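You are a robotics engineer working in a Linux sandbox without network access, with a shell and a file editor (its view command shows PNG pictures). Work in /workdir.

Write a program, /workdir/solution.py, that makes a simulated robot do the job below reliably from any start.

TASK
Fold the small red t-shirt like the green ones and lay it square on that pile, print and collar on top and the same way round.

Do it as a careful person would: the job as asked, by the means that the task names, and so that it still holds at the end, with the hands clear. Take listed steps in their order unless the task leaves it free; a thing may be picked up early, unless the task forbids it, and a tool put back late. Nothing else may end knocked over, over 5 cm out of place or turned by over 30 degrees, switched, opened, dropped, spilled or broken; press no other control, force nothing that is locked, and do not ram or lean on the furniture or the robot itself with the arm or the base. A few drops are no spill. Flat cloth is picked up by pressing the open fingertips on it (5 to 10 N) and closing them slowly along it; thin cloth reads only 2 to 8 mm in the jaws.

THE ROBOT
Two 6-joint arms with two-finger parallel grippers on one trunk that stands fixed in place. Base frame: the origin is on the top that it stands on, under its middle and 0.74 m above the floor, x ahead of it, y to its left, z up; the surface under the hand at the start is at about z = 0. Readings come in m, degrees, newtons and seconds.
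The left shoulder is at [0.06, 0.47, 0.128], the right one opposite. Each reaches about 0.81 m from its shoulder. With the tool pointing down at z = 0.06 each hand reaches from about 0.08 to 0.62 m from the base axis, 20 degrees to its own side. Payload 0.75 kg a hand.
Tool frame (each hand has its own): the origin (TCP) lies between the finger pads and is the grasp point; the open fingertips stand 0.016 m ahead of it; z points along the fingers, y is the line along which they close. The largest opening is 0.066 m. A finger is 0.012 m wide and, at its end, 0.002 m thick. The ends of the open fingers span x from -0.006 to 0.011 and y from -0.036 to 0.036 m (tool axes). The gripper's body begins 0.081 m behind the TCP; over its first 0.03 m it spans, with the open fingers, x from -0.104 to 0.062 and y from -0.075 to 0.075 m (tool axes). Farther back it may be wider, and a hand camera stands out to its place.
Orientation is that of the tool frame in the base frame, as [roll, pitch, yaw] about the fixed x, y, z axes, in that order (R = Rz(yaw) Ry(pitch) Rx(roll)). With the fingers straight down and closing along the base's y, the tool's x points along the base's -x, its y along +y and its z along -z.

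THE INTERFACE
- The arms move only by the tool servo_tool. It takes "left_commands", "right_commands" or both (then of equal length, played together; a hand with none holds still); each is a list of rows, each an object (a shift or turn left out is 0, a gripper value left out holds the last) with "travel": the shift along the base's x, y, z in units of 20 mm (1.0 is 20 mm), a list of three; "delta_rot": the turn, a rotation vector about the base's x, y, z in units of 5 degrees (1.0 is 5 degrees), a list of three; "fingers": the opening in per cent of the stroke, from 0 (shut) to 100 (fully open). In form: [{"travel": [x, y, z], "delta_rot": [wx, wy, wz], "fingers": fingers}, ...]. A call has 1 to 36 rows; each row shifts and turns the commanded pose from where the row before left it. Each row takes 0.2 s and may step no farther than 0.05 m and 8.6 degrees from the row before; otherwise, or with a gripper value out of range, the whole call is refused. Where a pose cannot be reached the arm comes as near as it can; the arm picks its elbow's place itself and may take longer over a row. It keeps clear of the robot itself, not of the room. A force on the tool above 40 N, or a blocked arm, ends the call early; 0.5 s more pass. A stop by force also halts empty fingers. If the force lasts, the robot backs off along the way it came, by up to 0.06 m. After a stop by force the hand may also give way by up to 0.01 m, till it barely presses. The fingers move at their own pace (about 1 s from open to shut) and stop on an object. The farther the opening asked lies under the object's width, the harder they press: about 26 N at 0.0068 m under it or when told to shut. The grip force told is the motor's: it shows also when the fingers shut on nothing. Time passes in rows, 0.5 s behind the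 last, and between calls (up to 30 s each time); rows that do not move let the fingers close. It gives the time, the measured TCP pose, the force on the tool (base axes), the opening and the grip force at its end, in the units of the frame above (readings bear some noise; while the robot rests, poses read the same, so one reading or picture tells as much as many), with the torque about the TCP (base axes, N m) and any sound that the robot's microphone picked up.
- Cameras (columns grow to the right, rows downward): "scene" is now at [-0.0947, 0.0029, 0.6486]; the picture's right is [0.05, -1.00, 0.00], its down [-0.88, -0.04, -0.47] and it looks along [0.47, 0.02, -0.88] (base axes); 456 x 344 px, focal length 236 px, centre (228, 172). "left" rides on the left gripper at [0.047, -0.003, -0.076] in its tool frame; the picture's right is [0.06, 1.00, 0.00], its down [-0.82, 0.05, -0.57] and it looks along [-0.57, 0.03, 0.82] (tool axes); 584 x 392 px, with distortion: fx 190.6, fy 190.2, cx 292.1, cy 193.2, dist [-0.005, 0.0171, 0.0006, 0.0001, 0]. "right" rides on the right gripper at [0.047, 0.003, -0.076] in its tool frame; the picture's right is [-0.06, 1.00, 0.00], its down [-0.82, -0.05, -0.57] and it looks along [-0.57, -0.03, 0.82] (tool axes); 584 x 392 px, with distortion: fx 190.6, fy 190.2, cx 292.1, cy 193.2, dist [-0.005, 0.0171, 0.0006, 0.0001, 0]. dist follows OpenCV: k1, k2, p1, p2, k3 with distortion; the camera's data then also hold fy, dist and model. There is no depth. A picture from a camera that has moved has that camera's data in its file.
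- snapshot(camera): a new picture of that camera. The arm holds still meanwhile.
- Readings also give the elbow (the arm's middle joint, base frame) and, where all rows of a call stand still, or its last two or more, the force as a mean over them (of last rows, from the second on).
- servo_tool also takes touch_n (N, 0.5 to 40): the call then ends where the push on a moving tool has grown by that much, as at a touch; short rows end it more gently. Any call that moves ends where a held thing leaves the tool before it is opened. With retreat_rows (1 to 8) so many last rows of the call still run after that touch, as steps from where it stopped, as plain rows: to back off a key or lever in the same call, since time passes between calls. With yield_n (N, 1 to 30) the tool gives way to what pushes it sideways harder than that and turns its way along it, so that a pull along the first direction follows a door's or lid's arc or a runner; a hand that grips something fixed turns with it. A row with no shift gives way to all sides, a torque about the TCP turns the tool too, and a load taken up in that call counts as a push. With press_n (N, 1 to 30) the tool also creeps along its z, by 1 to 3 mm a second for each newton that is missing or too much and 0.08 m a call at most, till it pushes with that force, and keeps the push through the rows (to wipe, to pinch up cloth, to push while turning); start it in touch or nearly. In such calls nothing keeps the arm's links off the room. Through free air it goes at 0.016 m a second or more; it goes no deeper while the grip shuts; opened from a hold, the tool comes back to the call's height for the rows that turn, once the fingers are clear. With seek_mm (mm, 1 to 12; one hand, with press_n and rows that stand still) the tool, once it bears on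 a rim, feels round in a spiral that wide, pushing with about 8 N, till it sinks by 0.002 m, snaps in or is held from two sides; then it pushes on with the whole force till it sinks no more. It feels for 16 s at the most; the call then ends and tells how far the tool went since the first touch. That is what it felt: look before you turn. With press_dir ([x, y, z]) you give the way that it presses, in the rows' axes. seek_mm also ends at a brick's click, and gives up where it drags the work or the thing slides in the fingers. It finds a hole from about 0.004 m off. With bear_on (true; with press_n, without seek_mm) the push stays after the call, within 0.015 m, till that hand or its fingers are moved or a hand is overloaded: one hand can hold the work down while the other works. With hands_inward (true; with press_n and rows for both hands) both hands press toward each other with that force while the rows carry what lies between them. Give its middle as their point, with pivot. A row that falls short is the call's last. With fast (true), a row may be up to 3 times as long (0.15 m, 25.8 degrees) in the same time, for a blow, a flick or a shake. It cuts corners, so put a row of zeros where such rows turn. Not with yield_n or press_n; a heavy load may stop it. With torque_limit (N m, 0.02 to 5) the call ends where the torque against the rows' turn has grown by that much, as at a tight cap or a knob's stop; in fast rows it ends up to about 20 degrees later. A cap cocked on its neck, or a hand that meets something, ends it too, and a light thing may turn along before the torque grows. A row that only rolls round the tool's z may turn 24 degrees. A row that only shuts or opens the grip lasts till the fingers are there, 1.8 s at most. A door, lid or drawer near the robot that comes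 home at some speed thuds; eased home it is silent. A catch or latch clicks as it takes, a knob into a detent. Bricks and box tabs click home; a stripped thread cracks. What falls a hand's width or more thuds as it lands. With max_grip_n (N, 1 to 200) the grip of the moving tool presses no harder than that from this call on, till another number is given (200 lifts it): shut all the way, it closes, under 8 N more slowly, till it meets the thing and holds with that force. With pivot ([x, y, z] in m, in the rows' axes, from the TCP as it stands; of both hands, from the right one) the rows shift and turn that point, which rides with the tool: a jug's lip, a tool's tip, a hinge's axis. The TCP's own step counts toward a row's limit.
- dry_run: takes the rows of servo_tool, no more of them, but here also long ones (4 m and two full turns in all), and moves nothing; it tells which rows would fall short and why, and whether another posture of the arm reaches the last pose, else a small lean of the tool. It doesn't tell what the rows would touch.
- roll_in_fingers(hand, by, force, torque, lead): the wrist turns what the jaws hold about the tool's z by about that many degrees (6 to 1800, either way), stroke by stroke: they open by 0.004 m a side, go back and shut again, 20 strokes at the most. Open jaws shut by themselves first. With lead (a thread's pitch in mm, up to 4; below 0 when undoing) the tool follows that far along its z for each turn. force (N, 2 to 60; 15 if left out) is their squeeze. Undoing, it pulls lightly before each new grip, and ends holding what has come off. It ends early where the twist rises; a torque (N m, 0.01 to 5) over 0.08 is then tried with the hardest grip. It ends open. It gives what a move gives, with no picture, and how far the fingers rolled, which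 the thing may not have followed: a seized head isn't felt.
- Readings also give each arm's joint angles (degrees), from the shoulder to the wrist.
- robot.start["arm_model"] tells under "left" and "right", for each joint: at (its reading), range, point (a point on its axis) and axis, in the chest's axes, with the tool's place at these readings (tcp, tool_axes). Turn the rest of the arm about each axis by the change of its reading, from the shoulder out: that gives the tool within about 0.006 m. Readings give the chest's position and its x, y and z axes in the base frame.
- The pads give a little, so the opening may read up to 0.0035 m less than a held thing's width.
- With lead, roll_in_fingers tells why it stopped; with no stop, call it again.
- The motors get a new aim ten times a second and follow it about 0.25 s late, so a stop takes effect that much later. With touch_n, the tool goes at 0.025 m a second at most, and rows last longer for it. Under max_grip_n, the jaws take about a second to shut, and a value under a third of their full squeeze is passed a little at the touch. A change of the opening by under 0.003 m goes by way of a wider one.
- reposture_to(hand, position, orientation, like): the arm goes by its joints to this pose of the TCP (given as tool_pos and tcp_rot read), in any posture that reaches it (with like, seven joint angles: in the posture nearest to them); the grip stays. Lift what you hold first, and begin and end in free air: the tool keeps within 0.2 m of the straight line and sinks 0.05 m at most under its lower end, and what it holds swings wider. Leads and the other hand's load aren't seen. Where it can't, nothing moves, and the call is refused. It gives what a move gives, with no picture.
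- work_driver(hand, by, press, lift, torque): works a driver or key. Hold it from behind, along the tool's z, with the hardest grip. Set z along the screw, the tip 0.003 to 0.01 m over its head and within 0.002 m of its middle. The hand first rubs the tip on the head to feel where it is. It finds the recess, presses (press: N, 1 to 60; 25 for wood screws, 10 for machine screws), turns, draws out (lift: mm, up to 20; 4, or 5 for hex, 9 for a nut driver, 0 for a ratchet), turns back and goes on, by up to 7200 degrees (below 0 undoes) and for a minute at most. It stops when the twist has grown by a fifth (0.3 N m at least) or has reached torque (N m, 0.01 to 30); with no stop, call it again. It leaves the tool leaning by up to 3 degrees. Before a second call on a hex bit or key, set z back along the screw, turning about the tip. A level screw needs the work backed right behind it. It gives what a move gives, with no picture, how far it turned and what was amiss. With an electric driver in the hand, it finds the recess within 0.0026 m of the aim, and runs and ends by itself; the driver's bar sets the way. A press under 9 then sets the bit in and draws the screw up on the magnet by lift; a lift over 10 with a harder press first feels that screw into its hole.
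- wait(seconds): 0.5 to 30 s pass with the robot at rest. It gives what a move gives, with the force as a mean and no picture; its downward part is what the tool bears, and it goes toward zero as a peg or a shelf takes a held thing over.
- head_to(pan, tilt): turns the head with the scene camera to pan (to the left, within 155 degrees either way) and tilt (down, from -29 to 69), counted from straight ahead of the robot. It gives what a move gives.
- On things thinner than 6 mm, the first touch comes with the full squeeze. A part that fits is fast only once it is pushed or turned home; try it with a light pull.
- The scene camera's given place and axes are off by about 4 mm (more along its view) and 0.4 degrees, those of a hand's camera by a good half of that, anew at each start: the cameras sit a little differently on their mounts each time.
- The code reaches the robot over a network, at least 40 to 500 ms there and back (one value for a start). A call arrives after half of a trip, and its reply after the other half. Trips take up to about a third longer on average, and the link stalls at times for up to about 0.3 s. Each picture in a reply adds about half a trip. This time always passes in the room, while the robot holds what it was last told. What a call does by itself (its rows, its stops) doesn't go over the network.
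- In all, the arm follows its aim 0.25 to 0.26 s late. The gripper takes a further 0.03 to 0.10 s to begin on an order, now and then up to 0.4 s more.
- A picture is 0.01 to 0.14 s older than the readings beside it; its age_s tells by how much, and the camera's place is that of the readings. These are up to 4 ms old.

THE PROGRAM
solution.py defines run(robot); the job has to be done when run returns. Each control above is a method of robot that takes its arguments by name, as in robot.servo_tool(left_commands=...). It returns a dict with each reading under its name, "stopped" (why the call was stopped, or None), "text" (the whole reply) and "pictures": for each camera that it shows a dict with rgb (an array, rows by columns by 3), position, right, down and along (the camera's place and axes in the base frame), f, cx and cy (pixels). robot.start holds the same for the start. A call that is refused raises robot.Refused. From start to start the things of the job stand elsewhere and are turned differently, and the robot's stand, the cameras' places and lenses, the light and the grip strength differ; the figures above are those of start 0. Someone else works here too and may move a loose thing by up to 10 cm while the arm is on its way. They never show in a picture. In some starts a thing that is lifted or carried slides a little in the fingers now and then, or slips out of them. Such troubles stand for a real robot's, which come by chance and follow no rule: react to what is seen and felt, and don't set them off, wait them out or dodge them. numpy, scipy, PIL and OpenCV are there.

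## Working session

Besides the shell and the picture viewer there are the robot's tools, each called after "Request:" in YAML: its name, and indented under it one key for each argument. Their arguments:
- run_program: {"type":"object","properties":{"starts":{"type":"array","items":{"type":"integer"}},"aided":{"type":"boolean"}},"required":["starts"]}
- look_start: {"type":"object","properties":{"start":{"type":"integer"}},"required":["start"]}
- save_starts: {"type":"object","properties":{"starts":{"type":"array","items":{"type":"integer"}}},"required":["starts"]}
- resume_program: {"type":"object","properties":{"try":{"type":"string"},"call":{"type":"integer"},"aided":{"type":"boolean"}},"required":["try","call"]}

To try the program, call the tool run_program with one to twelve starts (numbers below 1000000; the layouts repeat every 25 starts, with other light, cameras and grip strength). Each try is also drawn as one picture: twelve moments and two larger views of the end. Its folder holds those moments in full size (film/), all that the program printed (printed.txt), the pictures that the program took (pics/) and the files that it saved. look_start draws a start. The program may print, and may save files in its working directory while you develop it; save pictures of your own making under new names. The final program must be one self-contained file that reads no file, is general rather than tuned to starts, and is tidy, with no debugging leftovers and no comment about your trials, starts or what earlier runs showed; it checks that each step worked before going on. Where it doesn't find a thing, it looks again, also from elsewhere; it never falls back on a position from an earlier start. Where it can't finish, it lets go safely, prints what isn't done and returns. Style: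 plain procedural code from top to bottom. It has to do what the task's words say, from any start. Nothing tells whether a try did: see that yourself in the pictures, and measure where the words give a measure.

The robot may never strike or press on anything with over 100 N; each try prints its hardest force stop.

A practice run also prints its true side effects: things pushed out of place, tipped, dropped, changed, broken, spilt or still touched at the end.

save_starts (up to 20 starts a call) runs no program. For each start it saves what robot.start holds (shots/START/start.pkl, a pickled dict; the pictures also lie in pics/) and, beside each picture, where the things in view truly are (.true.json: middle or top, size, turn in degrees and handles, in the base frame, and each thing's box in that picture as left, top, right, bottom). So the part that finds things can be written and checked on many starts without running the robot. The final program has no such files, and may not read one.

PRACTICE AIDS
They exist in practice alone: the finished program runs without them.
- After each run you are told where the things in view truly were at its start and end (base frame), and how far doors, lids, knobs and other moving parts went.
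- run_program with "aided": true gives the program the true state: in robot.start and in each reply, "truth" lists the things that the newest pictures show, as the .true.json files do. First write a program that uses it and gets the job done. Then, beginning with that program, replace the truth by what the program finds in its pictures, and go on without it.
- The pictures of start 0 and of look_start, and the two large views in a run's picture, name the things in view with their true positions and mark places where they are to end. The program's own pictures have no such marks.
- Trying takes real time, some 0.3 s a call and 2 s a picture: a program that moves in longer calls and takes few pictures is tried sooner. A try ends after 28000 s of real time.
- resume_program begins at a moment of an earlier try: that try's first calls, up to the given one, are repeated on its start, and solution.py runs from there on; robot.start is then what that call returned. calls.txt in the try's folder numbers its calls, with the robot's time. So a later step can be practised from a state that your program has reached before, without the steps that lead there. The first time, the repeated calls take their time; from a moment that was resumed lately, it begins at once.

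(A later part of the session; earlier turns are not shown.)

Request:
run_program:
  starts: [150,151,152,153,154,155,156,157,158,159,160,161]
  aided: true

```text
start 150: the program ran to its end; ended at 392 s after 234 calls; force stops 0; side effects: none; picture: runs/024_start150/film.png
truly, at the start (base frame, m): small red t-shirt middle [0.392, -0.041, 0.002], its own corners (two of the hem, then the upper outer ends) [[0.232, -0.277, 0.002], [0.117, 0.035, 0.002], [0.412, 0.236, 0.003], [0.587, -0.238, 0.003]], the middle of its top edge [0.582, 0.029, 0.002], 100% lying open; folded green t-shirt middle [0.414, 0.424, 0.031], turned -108.0 degrees; folded green t-shirt middle [0.423, 0.425, 0.01], turned -110.0 degrees; blue work shorts middle [0.325, -0.528, 0.027], its own corners (two of the hem, then the upper outer ends) [[0.363, -0.485, 0.002], [0.236, -0.49, 0.001], [0.296, -0.487, 0.013], [0.325, -0.439, 0.001]], the middle of its top edge [0.184, -0.504, 0.034], 24% lying open
truly, at the end (base frame, m): small red t-shirt middle [0.318, 0.002, 0.006], its own corners (two of the hem, then the upper outer ends) [[0.542, 0.021, 0.009], [0.537, -0.025, 0.013], [0.19, 0.029, 0.006], [0.199, -0.037, 0.015]], the middle of its top edge [0.129, 0.0, 0.002], 54% lying open; folded green t-shirt middle [0.414, 0.424, 0.031], turned -108.0 degrees; folded green t-shirt middle [0.423, 0.425, 0.01], turned -110.0 degrees; blue work shorts middle [0.325, -0.528, 0.027], its own corners (two of the hem, then the upper outer ends) [[0.363, -0.485, 0.002], [0.236, -0.49, 0.001], [0.296, -0.487, 0.013], [0.325, -0.439, 0.001]], the middle of its top edge [0.184, -0.504, 0.034], 24% lying open; brown sample box right back ear middle [0.351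, 0.679, 0.002], turned to 0.0 degrees (shut 90.0, open 0.0); brown sample box right lid wing middle [0.448, 0.69, 0.002], turned to 0.0 degrees (shut 90.0, open 0.0); brown sample box right side middle [0.253, 0.679, 0.002], turned to 0.0 degrees (shut 90.0, open 0.0)
truly, parts that move: brown sample box right back ear turns from 90 (shut) to 0 (open) degrees: 0 at the start, 0 to 0 on the way, 0 at the end; brown sample box right lid wing turns from 90 (shut) to 0 (open) degrees: 0 at the start, 0 to 0 on the way, 0 at the end; brown sample box right side turns from 90 (shut) to 0 (open) degrees: 0 at the start, 0 to 0 on the way, 0 at the end

start 151: the program ran to its end; ended at 347 s after 200 calls; force stops 0; side effects: none; picture: runs/024_start151/film.png
truly, at the start (base frame, m): small red t-shirt middle [0.382, -0.046, 0.002], its own corners (two of the hem, then the upper outer ends) [[0.13, -0.18, 0.002], [0.175, 0.15, 0.002], [0.529, 0.189, 0.003], [0.462, -0.311, 0.003]], the middle of its top edge [0.583, -0.073, 0.002], 100% lying open; folded green t-shirt middle [0.314, 0.426, 0.031], turned -99.0 degrees; folded green t-shirt middle [0.324, 0.423, 0.01], turned -102.0 degrees
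truly, at the end (base frame, m): small red t-shirt middle [0.298, 0.008, 0.006], its own corners (two of the hem, then the upper outer ends) [[0.525, 0.05, 0.017], [0.507, -0.015, 0.016], [0.164, 0.023, 0.014], [0.178, 0.0, 0.007]], the middle of its top edge [0.113, 0.009, 0.002], 57% lying open; folded green t-shirt middle [0.314, 0.426, 0.031], turned -99.0 degrees; folded green t-shirt middle [0.324, 0.423, 0.01], turned -102.0 degrees; blue work shorts middle [0.325, -0.528, 0.027], its own corners (two of the hem, then the upper outer ends) [[0.363, -0.485, 0.002], [0.236, -0.49, 0.001], [0.296, -0.487, 0.013], [0.325, -0.439, 0.001]], the middle of its top edge [0.184, -0.504, 0.034], 24% lying open; brown sample box right back ear middle [0.351, 0.679, 0.002], turned to 0.0 degrees (shut 90.0, open 0.0); brown sample box right lid wing middle [0.448, 0.69, 0.002], turned to 0.0 degrees (shut 90.0, open 0.0)
truly, parts that move: brown sample box right lid wing turns from 90 (shut) to 0 (open) degrees: 0 at the start, 0 to 0 on the way, 0 at the end; brown sample box right back ear turns from 90 (shut) to 0 (open) degrees: 0 at the start, 0 to 0 on the way, 0 at the end; brown sample box right side turns from 90 (shut) to 0 (open) degrees: 0 at the start, 0 to 0 on the way, 0 at the end

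start 152: the program ran to its end; ended at 420 s after 223 calls; force stops 0; side effects: none; picture: runs/024_start152/film.png
truly, at the start (base frame, m): small red t-shirt middle [0.38, -0.025, 0.002], its own corners (two of the hem, then the upper outer ends) [[0.152, -0.197, 0.002], [0.145, 0.136, 0.002], [0.489, 0.23, 0.003], [0.5, -0.275, 0.003]], the middle of its top edge [0.583, -0.02, 0.002], 100% lying open; folded green t-shirt middle [0.303, 0.406, 0.031], turned -87.0 degrees; folded green t-shirt middle [0.314, 0.412, 0.01], turned -89.0 degrees; blue work shorts middle [0.325, -0.528, 0.027], its own corners (two of the hem, then the upper outer ends) [[0.363, -0.485, 0.002], [0.236, -0.49, 0.001], [0.295, -0.488, 0.013], [0.325, -0.439, 0.001]], the middle of its top edge [0.184, -0.504, 0.034], 24% lying open
truly, at the end (base frame, m): small red t-shirt middle [0.32, -0.004, 0.006], its own corners (two of the hem, then the upper outer ends) [[0.551, 0.026, 0.015], [0.538, -0.017, 0.017], [0.189, 0.025, 0.015], [0.201, -0.025, 0.007]], the middle of its top edge [0.13, 0.001, 0.002], 55% lying open; folded green t-shirt middle [0.303, 0.406, 0.031], turned -87.0 degrees; blue work shorts middle [0.325, -0.528, 0.027], its own corners (two of the hem, then the upper outer ends) [[0.363, -0.485, 0.002], [0.236, -0.49, 0.001], [0.295, -0.488, 0.013], [0.325, -0.439, 0.001]], the middle of its top edge [0.184, -0.504, 0.034], 24% lying open; folded green t-shirt middle [0.314, 0.412, 0.01], turned -89.0 degrees; brown sample box right lid wing middle [0.449, 0.689, 0.002], turned to 0.0 degrees (shut 90.0, open 0.0)
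truly, parts that move: brown sample box right lid wing turns from 90 (shut) to 0 (open) degrees: 0 at the start, 0 to 0 on the way, 0 at the end; brown sample box right back ear turns from 90 (shut) to 0 (open) degrees: 0 at the start, 0 to 0 on the way, 0 at the end; brown sample box right side turns from 90 (shut) to 0 (open) degrees: 0 at the start, 0 to 0 on the way, 0 at the end

start 153: the program ran to its end; ended at 340 s after 231 calls; force stops 0; side effects: none; picture: runs/024_start153/film.png
truly, at the start (base frame, m): small red t-shirt middle [0.416, 0.153, 0.002], its own corners (two of the hem, then the upper outer ends) [[0.175, 0.001, 0.002], [0.195, 0.333, 0.002], [0.546, 0.397, 0.003], [0.515, -0.106, 0.003]], the middle of its top edge [0.619, 0.14, 0.002], 100% lying open; blue work shorts middle [0.325, -0.328, 0.027], its own corners (two of the hem, then the upper outer ends) [[0.363, -0.285, 0.002], [0.236, -0.29, 0.001], [0.295, -0.288, 0.013], [0.325, -0.239, 0.001]], the middle of its top edge [0.184, -0.304, 0.034], 24% lying open; folded green t-shirt middle [0.29, 0.603, 0.031], turned -78.0 degrees; folded green t-shirt middle [0.3, 0.616, 0.01], turned -80.0 degrees
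truly, at the end (base frame, m): small red t-shirt middle [0.314, -0.003, 0.006], its own corners (two of the hem, then the upper outer ends) [[0.535, 0.033, 0.017], [0.534, -0.043, 0.019], [0.197, 0.037, 0.007], [0.195, -0.043, 0.014]], the middle of its top edge [0.121, 0.001, 0.002], 53% lying open; blue work shorts middle [0.325, -0.328, 0.027], its own corners (two of the hem, then the upper outer ends) [[0.363, -0.285, 0.002], [0.236, -0.29, 0.001], [0.295, -0.288, 0.013], [0.325, -0.239, 0.001]], the middle of its top edge [0.184, -0.304, 0.034], 24% lying open; folded green t-shirt middle [0.29, 0.603, 0.031], turned -78.0 degrees; folded green t-shirt middle [0.3, 0.616, 0.01], turned -80.0 degrees

start 154: the program ran to its end; ended at 363 s after 232 calls; force stops 0; side effects: none; picture: runs/024_start154/film.png
truly, at the start (base frame, m): small red t-shirt middle [0.422, 0.155, 0.002], its own corners (two of the hem, then the upper outer ends) [[0.214, -0.041, 0.002], [0.171, 0.29, 0.002], [0.503, 0.42, 0.003], [0.568, -0.08, 0.003]], the middle of its top edge [0.623, 0.181, 0.002], 100% lying open; blue work shorts middle [0.325, -0.328, 0.027], its own corners (two of the hem, then the upper outer ends) [[0.363, -0.285, 0.002], [0.236, -0.29, 0.001], [0.295, -0.288, 0.013], [0.325, -0.239, 0.001]], the middle of its top edge [0.184, -0.304, 0.034], 24% lying open; folded green t-shirt middle [0.261, 0.639, 0.031], turned -102.0 degrees; folded green t-shirt middle [0.27, 0.637, 0.01], turned -104.0 degrees
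truly, at the end (base frame, m): small red t-shirt middle [0.31, 0.005, 0.006], its own corners (two of the hem, then the upper outer ends) [[0.536, 0.031, 0.02], [0.527, -0.026, 0.014], [0.183, 0.022, 0.006], [0.193, -0.03, 0.016]], the middle of its top edge [0.119, 0.006, 0.002], 55% lying open; blue work shorts middle [0.325, -0.328, 0.027], its own corners (two of the hem, then the upper outer ends) [[0.363, -0.285, 0.002], [0.236, -0.29, 0.001], [0.295, -0.288, 0.013], [0.325, -0.239, 0.001]], the middle of its top edge [0.184, -0.304, 0.034], 24% lying open; folded green t-shirt middle [0.261, 0.639, 0.031], turned -102.0 degrees; folded green t-shirt middle [0.27, 0.637, 0.01], turned -104.0 degrees

start 155: the program ran to its end; ended at 365 s after 210 calls; force stops 0; side effects: none; picture: runs/024_start155/film.png
truly, at the start (base frame, m): small red t-shirt middle [0.412, 0.048, 0.002], its own corners (two of the hem, then the upper outer ends) [[0.149, -0.062, 0.002], [0.224, 0.262, 0.002], [0.58, 0.268, 0.003], [0.467, -0.224, 0.003]], the middle of its top edge [0.61, 0.002, 0.002], 100% lying open; folded green t-shirt middle [0.295, 0.535, 0.031], turned -79.0 degrees; folded green t-shirt middle [0.306, 0.547, 0.01], turned -82.0 degrees
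truly, at the end (base frame, m): small red t-shirt middle [0.33, 0.002, 0.007], its own corners (two of the hem, then the upper outer ends) [[0.545, 0.033, 0.015], [0.557, -0.025, 0.015], [0.205, 0.023, 0.007], [0.198, -0.028, 0.016]], the middle of its top edge [0.14, -0.008, 0.002], 53% lying open; blue work shorts middle [0.325, -0.428, 0.027], its own corners (two of the hem, then the upper outer ends) [[0.363, -0.385, 0.002], [0.236, -0.39, 0.001], [0.296, -0.387, 0.013], [0.325, -0.339, 0.001]], the middle of its top edge [0.184, -0.404, 0.034], 24% lying open; folded green t-shirt middle [0.295, 0.535, 0.031], turned -79.0 degrees; folded green t-shirt middle [0.306, 0.547, 0.01], turned -82.0 degrees

start 156: the program ran to its end; ended at 381 s after 230 calls; force stops 0; side effects: none; picture: runs/024_start156/film.png
truly, at the start (base frame, m): small red t-shirt middle [0.414, -0.04, 0.002], its own corners (two of the hem, then the upper outer ends) [[0.219, -0.248, 0.002], [0.155, 0.079, 0.002], [0.478, 0.23, 0.003], [0.575, -0.265, 0.003]], the middle of its top edge [0.613, -0.001, 0.002], 100% lying open; folded green t-shirt middle [0.316, 0.422, 0.031], turned -94.0 degrees; folded green t-shirt middle [0.326, 0.421, 0.01], turned -97.0 degrees; blue work shorts middle [0.325, -0.528, 0.027], its own corners (two of the hem, then the upper outer ends) [[0.363, -0.485, 0.002], [0.236, -0.49, 0.001], [0.296, -0.487, 0.013], [0.325, -0.439, 0.001]], the middle of its top edge [0.184, -0.504, 0.034], 24% lying open
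truly, at the end (base frame, m): small red t-shirt middle [0.326, -0.002, 0.006], its own corners (two of the hem, then the upper outer ends) [[0.545, 0.025, 0.012], [0.547, -0.037, 0.015], [0.199, 0.014, 0.007], [0.2, -0.018, 0.016]], the middle of its top edge [0.139, 0.007, 0.002], 56% lying open; folded green t-shirt middle [0.316, 0.422, 0.031], turned -94.0 degrees; folded green t-shirt middle [0.326, 0.421, 0.01], turned -97.0 degrees; blue work shorts middle [0.325, -0.528, 0.027], its own corners (two of the hem, then the upper outer ends) [[0.363, -0.485, 0.002], [0.236, -0.49, 0.001], [0.296, -0.487, 0.013], [0.325, -0.439, 0.001]], the middle of its top edge [0.184, -0.504, 0.034], 24% lying open; brown sample box right back ear middle [0.351, 0.679, 0.002], turned to 0.0 degrees (shut 90.0, open 0.0); brown sample box right lid wing middle [0.448, 0.69, 0.002], turned to 0.0 degrees (shut 90.0, open 0.0)
truly, parts that move: brown sample box right back ear turns from 90 (shut) to 0 (open) degrees: 0 at the start, 0 to 0 on the way, 0 at the end; brown sample box right lid wing turns from 90 (shut) to 0 (open) degrees: 0 at the start, 0 to 0 on the way, 0 at the end; brown sample box right side turns from 90 (shut) to 0 (open) degrees: 0 at the start, 0 to 0 on the way, 0 at the end

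start 157: the program ran to its end; ended at 414 s after 231 calls; force stops 0; side effects: none; picture: runs/024_start157/film.png
truly, at the start (base frame, m): small red t-shirt middle [0.439, 0.158, 0.002], its own corners (two of the hem, then the upper outer ends) [[0.227, -0.033, 0.002], [0.191, 0.298, 0.002], [0.526, 0.421, 0.003], [0.58, -0.081, 0.003]], the middle of its top edge [0.641, 0.18, 0.002], 100% lying open; blue work shorts middle [0.325, -0.328, 0.027], its own corners (two of the hem, then the upper outer ends) [[0.363, -0.285, 0.002], [0.236, -0.29, 0.001], [0.295, -0.288, 0.013], [0.325, -0.239, 0.001]], the middle of its top edge [0.184, -0.304, 0.034], 24% lying open; folded green t-shirt middle [0.294, 0.633, 0.031], turned -87.0 degrees
truly, at the end (base frame, m): small red t-shirt middle [0.332, -0.006, 0.006], its own corners (two of the hem, then the upper outer ends) [[0.554, 0.015, 0.011], [0.551, -0.042, 0.015], [0.201, 0.014, 0.006], [0.211, -0.031, 0.017]], the middle of its top edge [0.142, -0.01, 0.002], 55% lying open; blue work shorts middle [0.325, -0.328, 0.027], its own corners (two of the hem, then the upper outer ends) [[0.363, -0.285, 0.002], [0.236, -0.29, 0.001], [0.295, -0.288, 0.013], [0.325, -0.239, 0.001]], the middle of its top edge [0.184, -0.304, 0.034], 24% lying open; folded green t-shirt middle [0.294, 0.633, 0.031], turned -87.0 degrees; folded green t-shirt middle [0.306, 0.639, 0.01], turned -89.0 degrees

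start 158: the program ran to its end; ended at 354 s after 217 calls; force stops 0; side effects: none; picture: runs/024_start158/film.png
truly, at the start (base frame, m): small red t-shirt middle [0.417, 0.003, 0.002], its own corners (two of the hem, then the upper outer ends) [[0.24, -0.221, 0.002], [0.149, 0.1, 0.002], [0.459, 0.277, 0.003], [0.596, -0.209, 0.003]], the middle of its top edge [0.612, 0.058, 0.002], 100% lying open; folded green t-shirt middle [0.298, 0.4, 0.031], turned -120.0 degrees; folded green t-shirt middle [0.307, 0.403, 0.01], turned -122.0 degrees; blue work shorts middle [0.325, -0.528, 0.027], its own corners (two of the hem, then the upper outer ends) [[0.363, -0.485, 0.002], [0.236, -0.49, 0.001], [0.296, -0.487, 0.013], [0.325, -0.439, 0.001]], the middle of its top edge [0.184, -0.504, 0.034], 24% lying open
truly, at the end (base frame, m): small red t-shirt middle [0.317, -0.004, 0.006], its own corners (two of the hem, then the upper outer ends) [[0.537, 0.041, 0.016], [0.545, -0.031, 0.014], [0.204, 0.029, 0.016], [0.189, -0.019, 0.007]], the middle of its top edge [0.129, -0.019, 0.002], 56% lying open; folded green t-shirt middle [0.298, 0.4, 0.031], turned -120.0 degrees; blue work shorts middle [0.325, -0.528, 0.027], its own corners (two of the hem, then the upper outer ends) [[0.363, -0.485, 0.002], [0.236, -0.49, 0.001], [0.296, -0.487, 0.013], [0.325, -0.439, 0.001]], the middle of its top edge [0.184, -0.504, 0.034], 24% lying open; folded green t-shirt middle [0.307, 0.403, 0.01], turned -122.0 degrees; brown sample box right back ear middle [0.351, 0.679, 0.002], turned to 0.0 degrees (shut 90.0, open 0.0); brown sample box right lid wing middle [0.448, 0.69, 0.002], turned to 0.0 degrees (shut 90.0, open 0.0)
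truly, parts that move: brown sample box right back ear turns from 90 (shut) to 0 (open) degrees: 0 at the start, 0 to 0 on the way, 0 at the end; brown sample box right lid wing turns from 90 (shut) to 0 (open) degrees: 0 at the start, 0 to 0 on the way, 0 at the end; brown sample box right side turns from 90 (shut) to 0 (open) degrees: 0 at the start, 0 to 0 on the way, 0 at the end

start 159: the program ran to its end; ended at 401 s after 227 calls; force stops 0; side effects: none; picture: runs/024_start159/film.png
truly, at the start (base frame, m): small red t-shirt middle [0.341, -0.077, 0.002], its own corners (two of the hem, then the upper outer ends) [[0.103, -0.235, 0.002], [0.116, 0.098, 0.002], [0.464, 0.17, 0.002], [0.446, -0.334, 0.003]], the middle of its top edge [0.544, -0.085, 0.002], 100% lying open; folded green t-shirt middle [0.304, 0.318, 0.031], turned -92.0 degrees; folded green t-shirt middle [0.314, 0.319, 0.01], turned -94.0 degrees
truly, at the end (base frame, m): small red t-shirt middle [0.311, -0.003, 0.007], its own corners (two of the hem, then the upper outer ends) [[0.53, 0.033, 0.018], [0.531, -0.035, 0.015], [0.204, 0.023, 0.015], [0.187, -0.021, 0.012]], the middle of its top edge [0.122, -0.007, 0.002], 54% lying open; folded green t-shirt middle [0.304, 0.318, 0.031], turned -92.0 degrees; folded green t-shirt middle [0.314, 0.319, 0.01], turned -94.0 degrees; blue work shorts middle [0.325, -0.578, 0.027], its own corners (two of the hem, then the upper outer ends) [[0.363, -0.535, 0.002], [0.236, -0.54, 0.001], [0.296, -0.537, 0.013], [0.325, -0.489, 0.001]], the middle of its top edge [0.184, -0.554, 0.034], 24% lying open; brown sample box right lid wing middle [0.448, 0.64, 0.002], turned to 0.0 degrees (shut 90.0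, open 0.0)
truly, parts that move: brown sample box right back ear turns from 90 (shut) to 0 (open) degrees: 0 at the start, 0 to 0 on the way, 0 at the end; brown sample box right lid wing turns from 90 (shut) to 0 (open) degrees: 0 at the start, 0 to 0 on the way, 0 at the end; brown sample box right side turns from 90 (shut) to 0 (open) degrees: 0 at the start, 0 to 0 on the way, 0 at the end; brown sample box right front ear turns from 90 (shut) to 0 (open) degrees: -0 at the start, -0 to -0 on the way, -0 at the end

start 160: the program ran to its end; ended at 424 s after 229 calls; force stops 0; side effects: none; picture: runs/024_start160/film.png
truly, at the start (base frame, m): small red t-shirt middle [0.341, -0.033, 0.002], its own corners (two of the hem, then the upper outer ends) [[0.148, -0.243, 0.002], [0.08, 0.083, 0.002], [0.402, 0.238, 0.003], [0.505, -0.256, 0.003]], the middle of its top edge [0.539, 0.009, 0.002], 100% lying open; folded green t-shirt middle [0.371, 0.443, 0.031], turned -82.0 degrees; folded green t-shirt middle [0.383, 0.453, 0.01], turned -85.0 degrees; blue work shorts middle [0.325, -0.528, 0.027], its own corners (two of the hem, then the upper outer ends) [[0.363, -0.485, 0.002], [0.236, -0.49, 0.001], [0.295, -0.488, 0.013], [0.325, -0.439, 0.001]], the middle of its top edge [0.184, -0.504, 0.034], 24% lying open
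truly, at the end (base frame, m): small red t-shirt middle [0.31, -0.005, 0.006], its own corners (two of the hem, then the upper outer ends) [[0.533, 0.027, 0.012], [0.529, -0.032, 0.023], [0.203, 0.021, 0.016], [0.18, -0.023, 0.006]], the middle of its top edge [0.122, 0.007, 0.002], 55% lying open; folded green t-shirt middle [0.371, 0.443, 0.031], turned -82.0 degrees; folded green t-shirt middle [0.383, 0.453, 0.01], turned -85.0 degrees; blue work shorts middle [0.325, -0.528, 0.027], its own corners (two of the hem, then the upper outer ends) [[0.363, -0.485, 0.002], [0.236, -0.49, 0.001], [0.295, -0.488, 0.013], [0.325, -0.439, 0.001]], the middle of its top edge [0.184, -0.504, 0.034], 24% lying open; brown sample box right back ear middle [0.352, 0.679, 0.002], turned to 0.0 degrees (shut 90.0, open 0.0); brown sample box right lid wing middle [0.449, 0.689, 0.002], turned to 0.0 degrees (shut 90.0, open 0.0)
truly, parts that move: brown sample box right back ear turns from 90 (shut) to 0 (open) degrees: 0 at the start, 0 to 0 on the way, 0 at the end; brown sample box right lid wing turns from 90 (shut) to 0 (open) degrees: 0 at the start, 0 to 0 on the way, 0 at the end; brown sample box right side turns from 90 (shut) to 0 (open) degrees: 0 at the start, 0 to 0 on the way, 0 at the end

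start 161: the program ran to its end; ended at 368 s after 222 calls; force stops 0; side effects: none; picture: runs/024_start161/film.png
truly, at the start (base frame, m): small red t-shirt middle [0.437, -0.019, 0.002], its own corners (two of the hem, then the upper outer ends) [[0.181, -0.145, 0.002], [0.236, 0.183, 0.002], [0.591, 0.211, 0.003], [0.509, -0.287, 0.003]], the middle of its top edge [0.637, -0.052, 0.002], 100% lying open; folded green t-shirt middle [0.376, 0.417, 0.031], turned -118.0 degrees; folded green t-shirt middle [0.385, 0.42, 0.01], turned -121.0 degrees
truly, at the end (base frame, m): small red t-shirt middle [0.321, 0.0, 0.006], its own corners (two of the hem, then the upper outer ends) [[0.542, 0.022, 0.02], [0.541, -0.019, 0.02], [0.197, 0.029, 0.016], [0.194, -0.014, 0.008]], the middle of its top edge [0.131, -0.001, 0.002], 55% lying open; folded green t-shirt middle [0.376, 0.417, 0.031], turned -118.0 degrees; folded green t-shirt middle [0.385, 0.42, 0.01], turned -121.0 degrees; blue work shorts middle [0.325, -0.528, 0.027], its own corners (two of the hem, then the upper outer ends) [[0.363, -0.485, 0.002], [0.236, -0.49, 0.001], [0.296, -0.487, 0.013], [0.325, -0.439, 0.001]], the middle of its top edge [0.184, -0.504, 0.034], 24% lying open; brown sample box right back ear middle [0.351, 0.679, 0.002], turned to 0.0 degrees (shut 90.0, open 0.0); brown sample box right lid wing middle [0.448, 0.69, 0.002], turned to 0.0 degrees (shut 90.0, open 0.0)
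truly, parts that move: brown sample box right back ear turns from 90 (shut) to 0 (open) degrees: 0 at the start, 0 to 0 on the way, 0 at the end; brown sample box right lid wing turns from 90 (shut) to 0 (open) degrees: 0 at the start, 0 to 0 on the way, 0 at the end; brown sample box right side turns from 90 (shut) to 0 (open) degrees: 0 at the start, 0 to 0 on the way, 0 at the end
```

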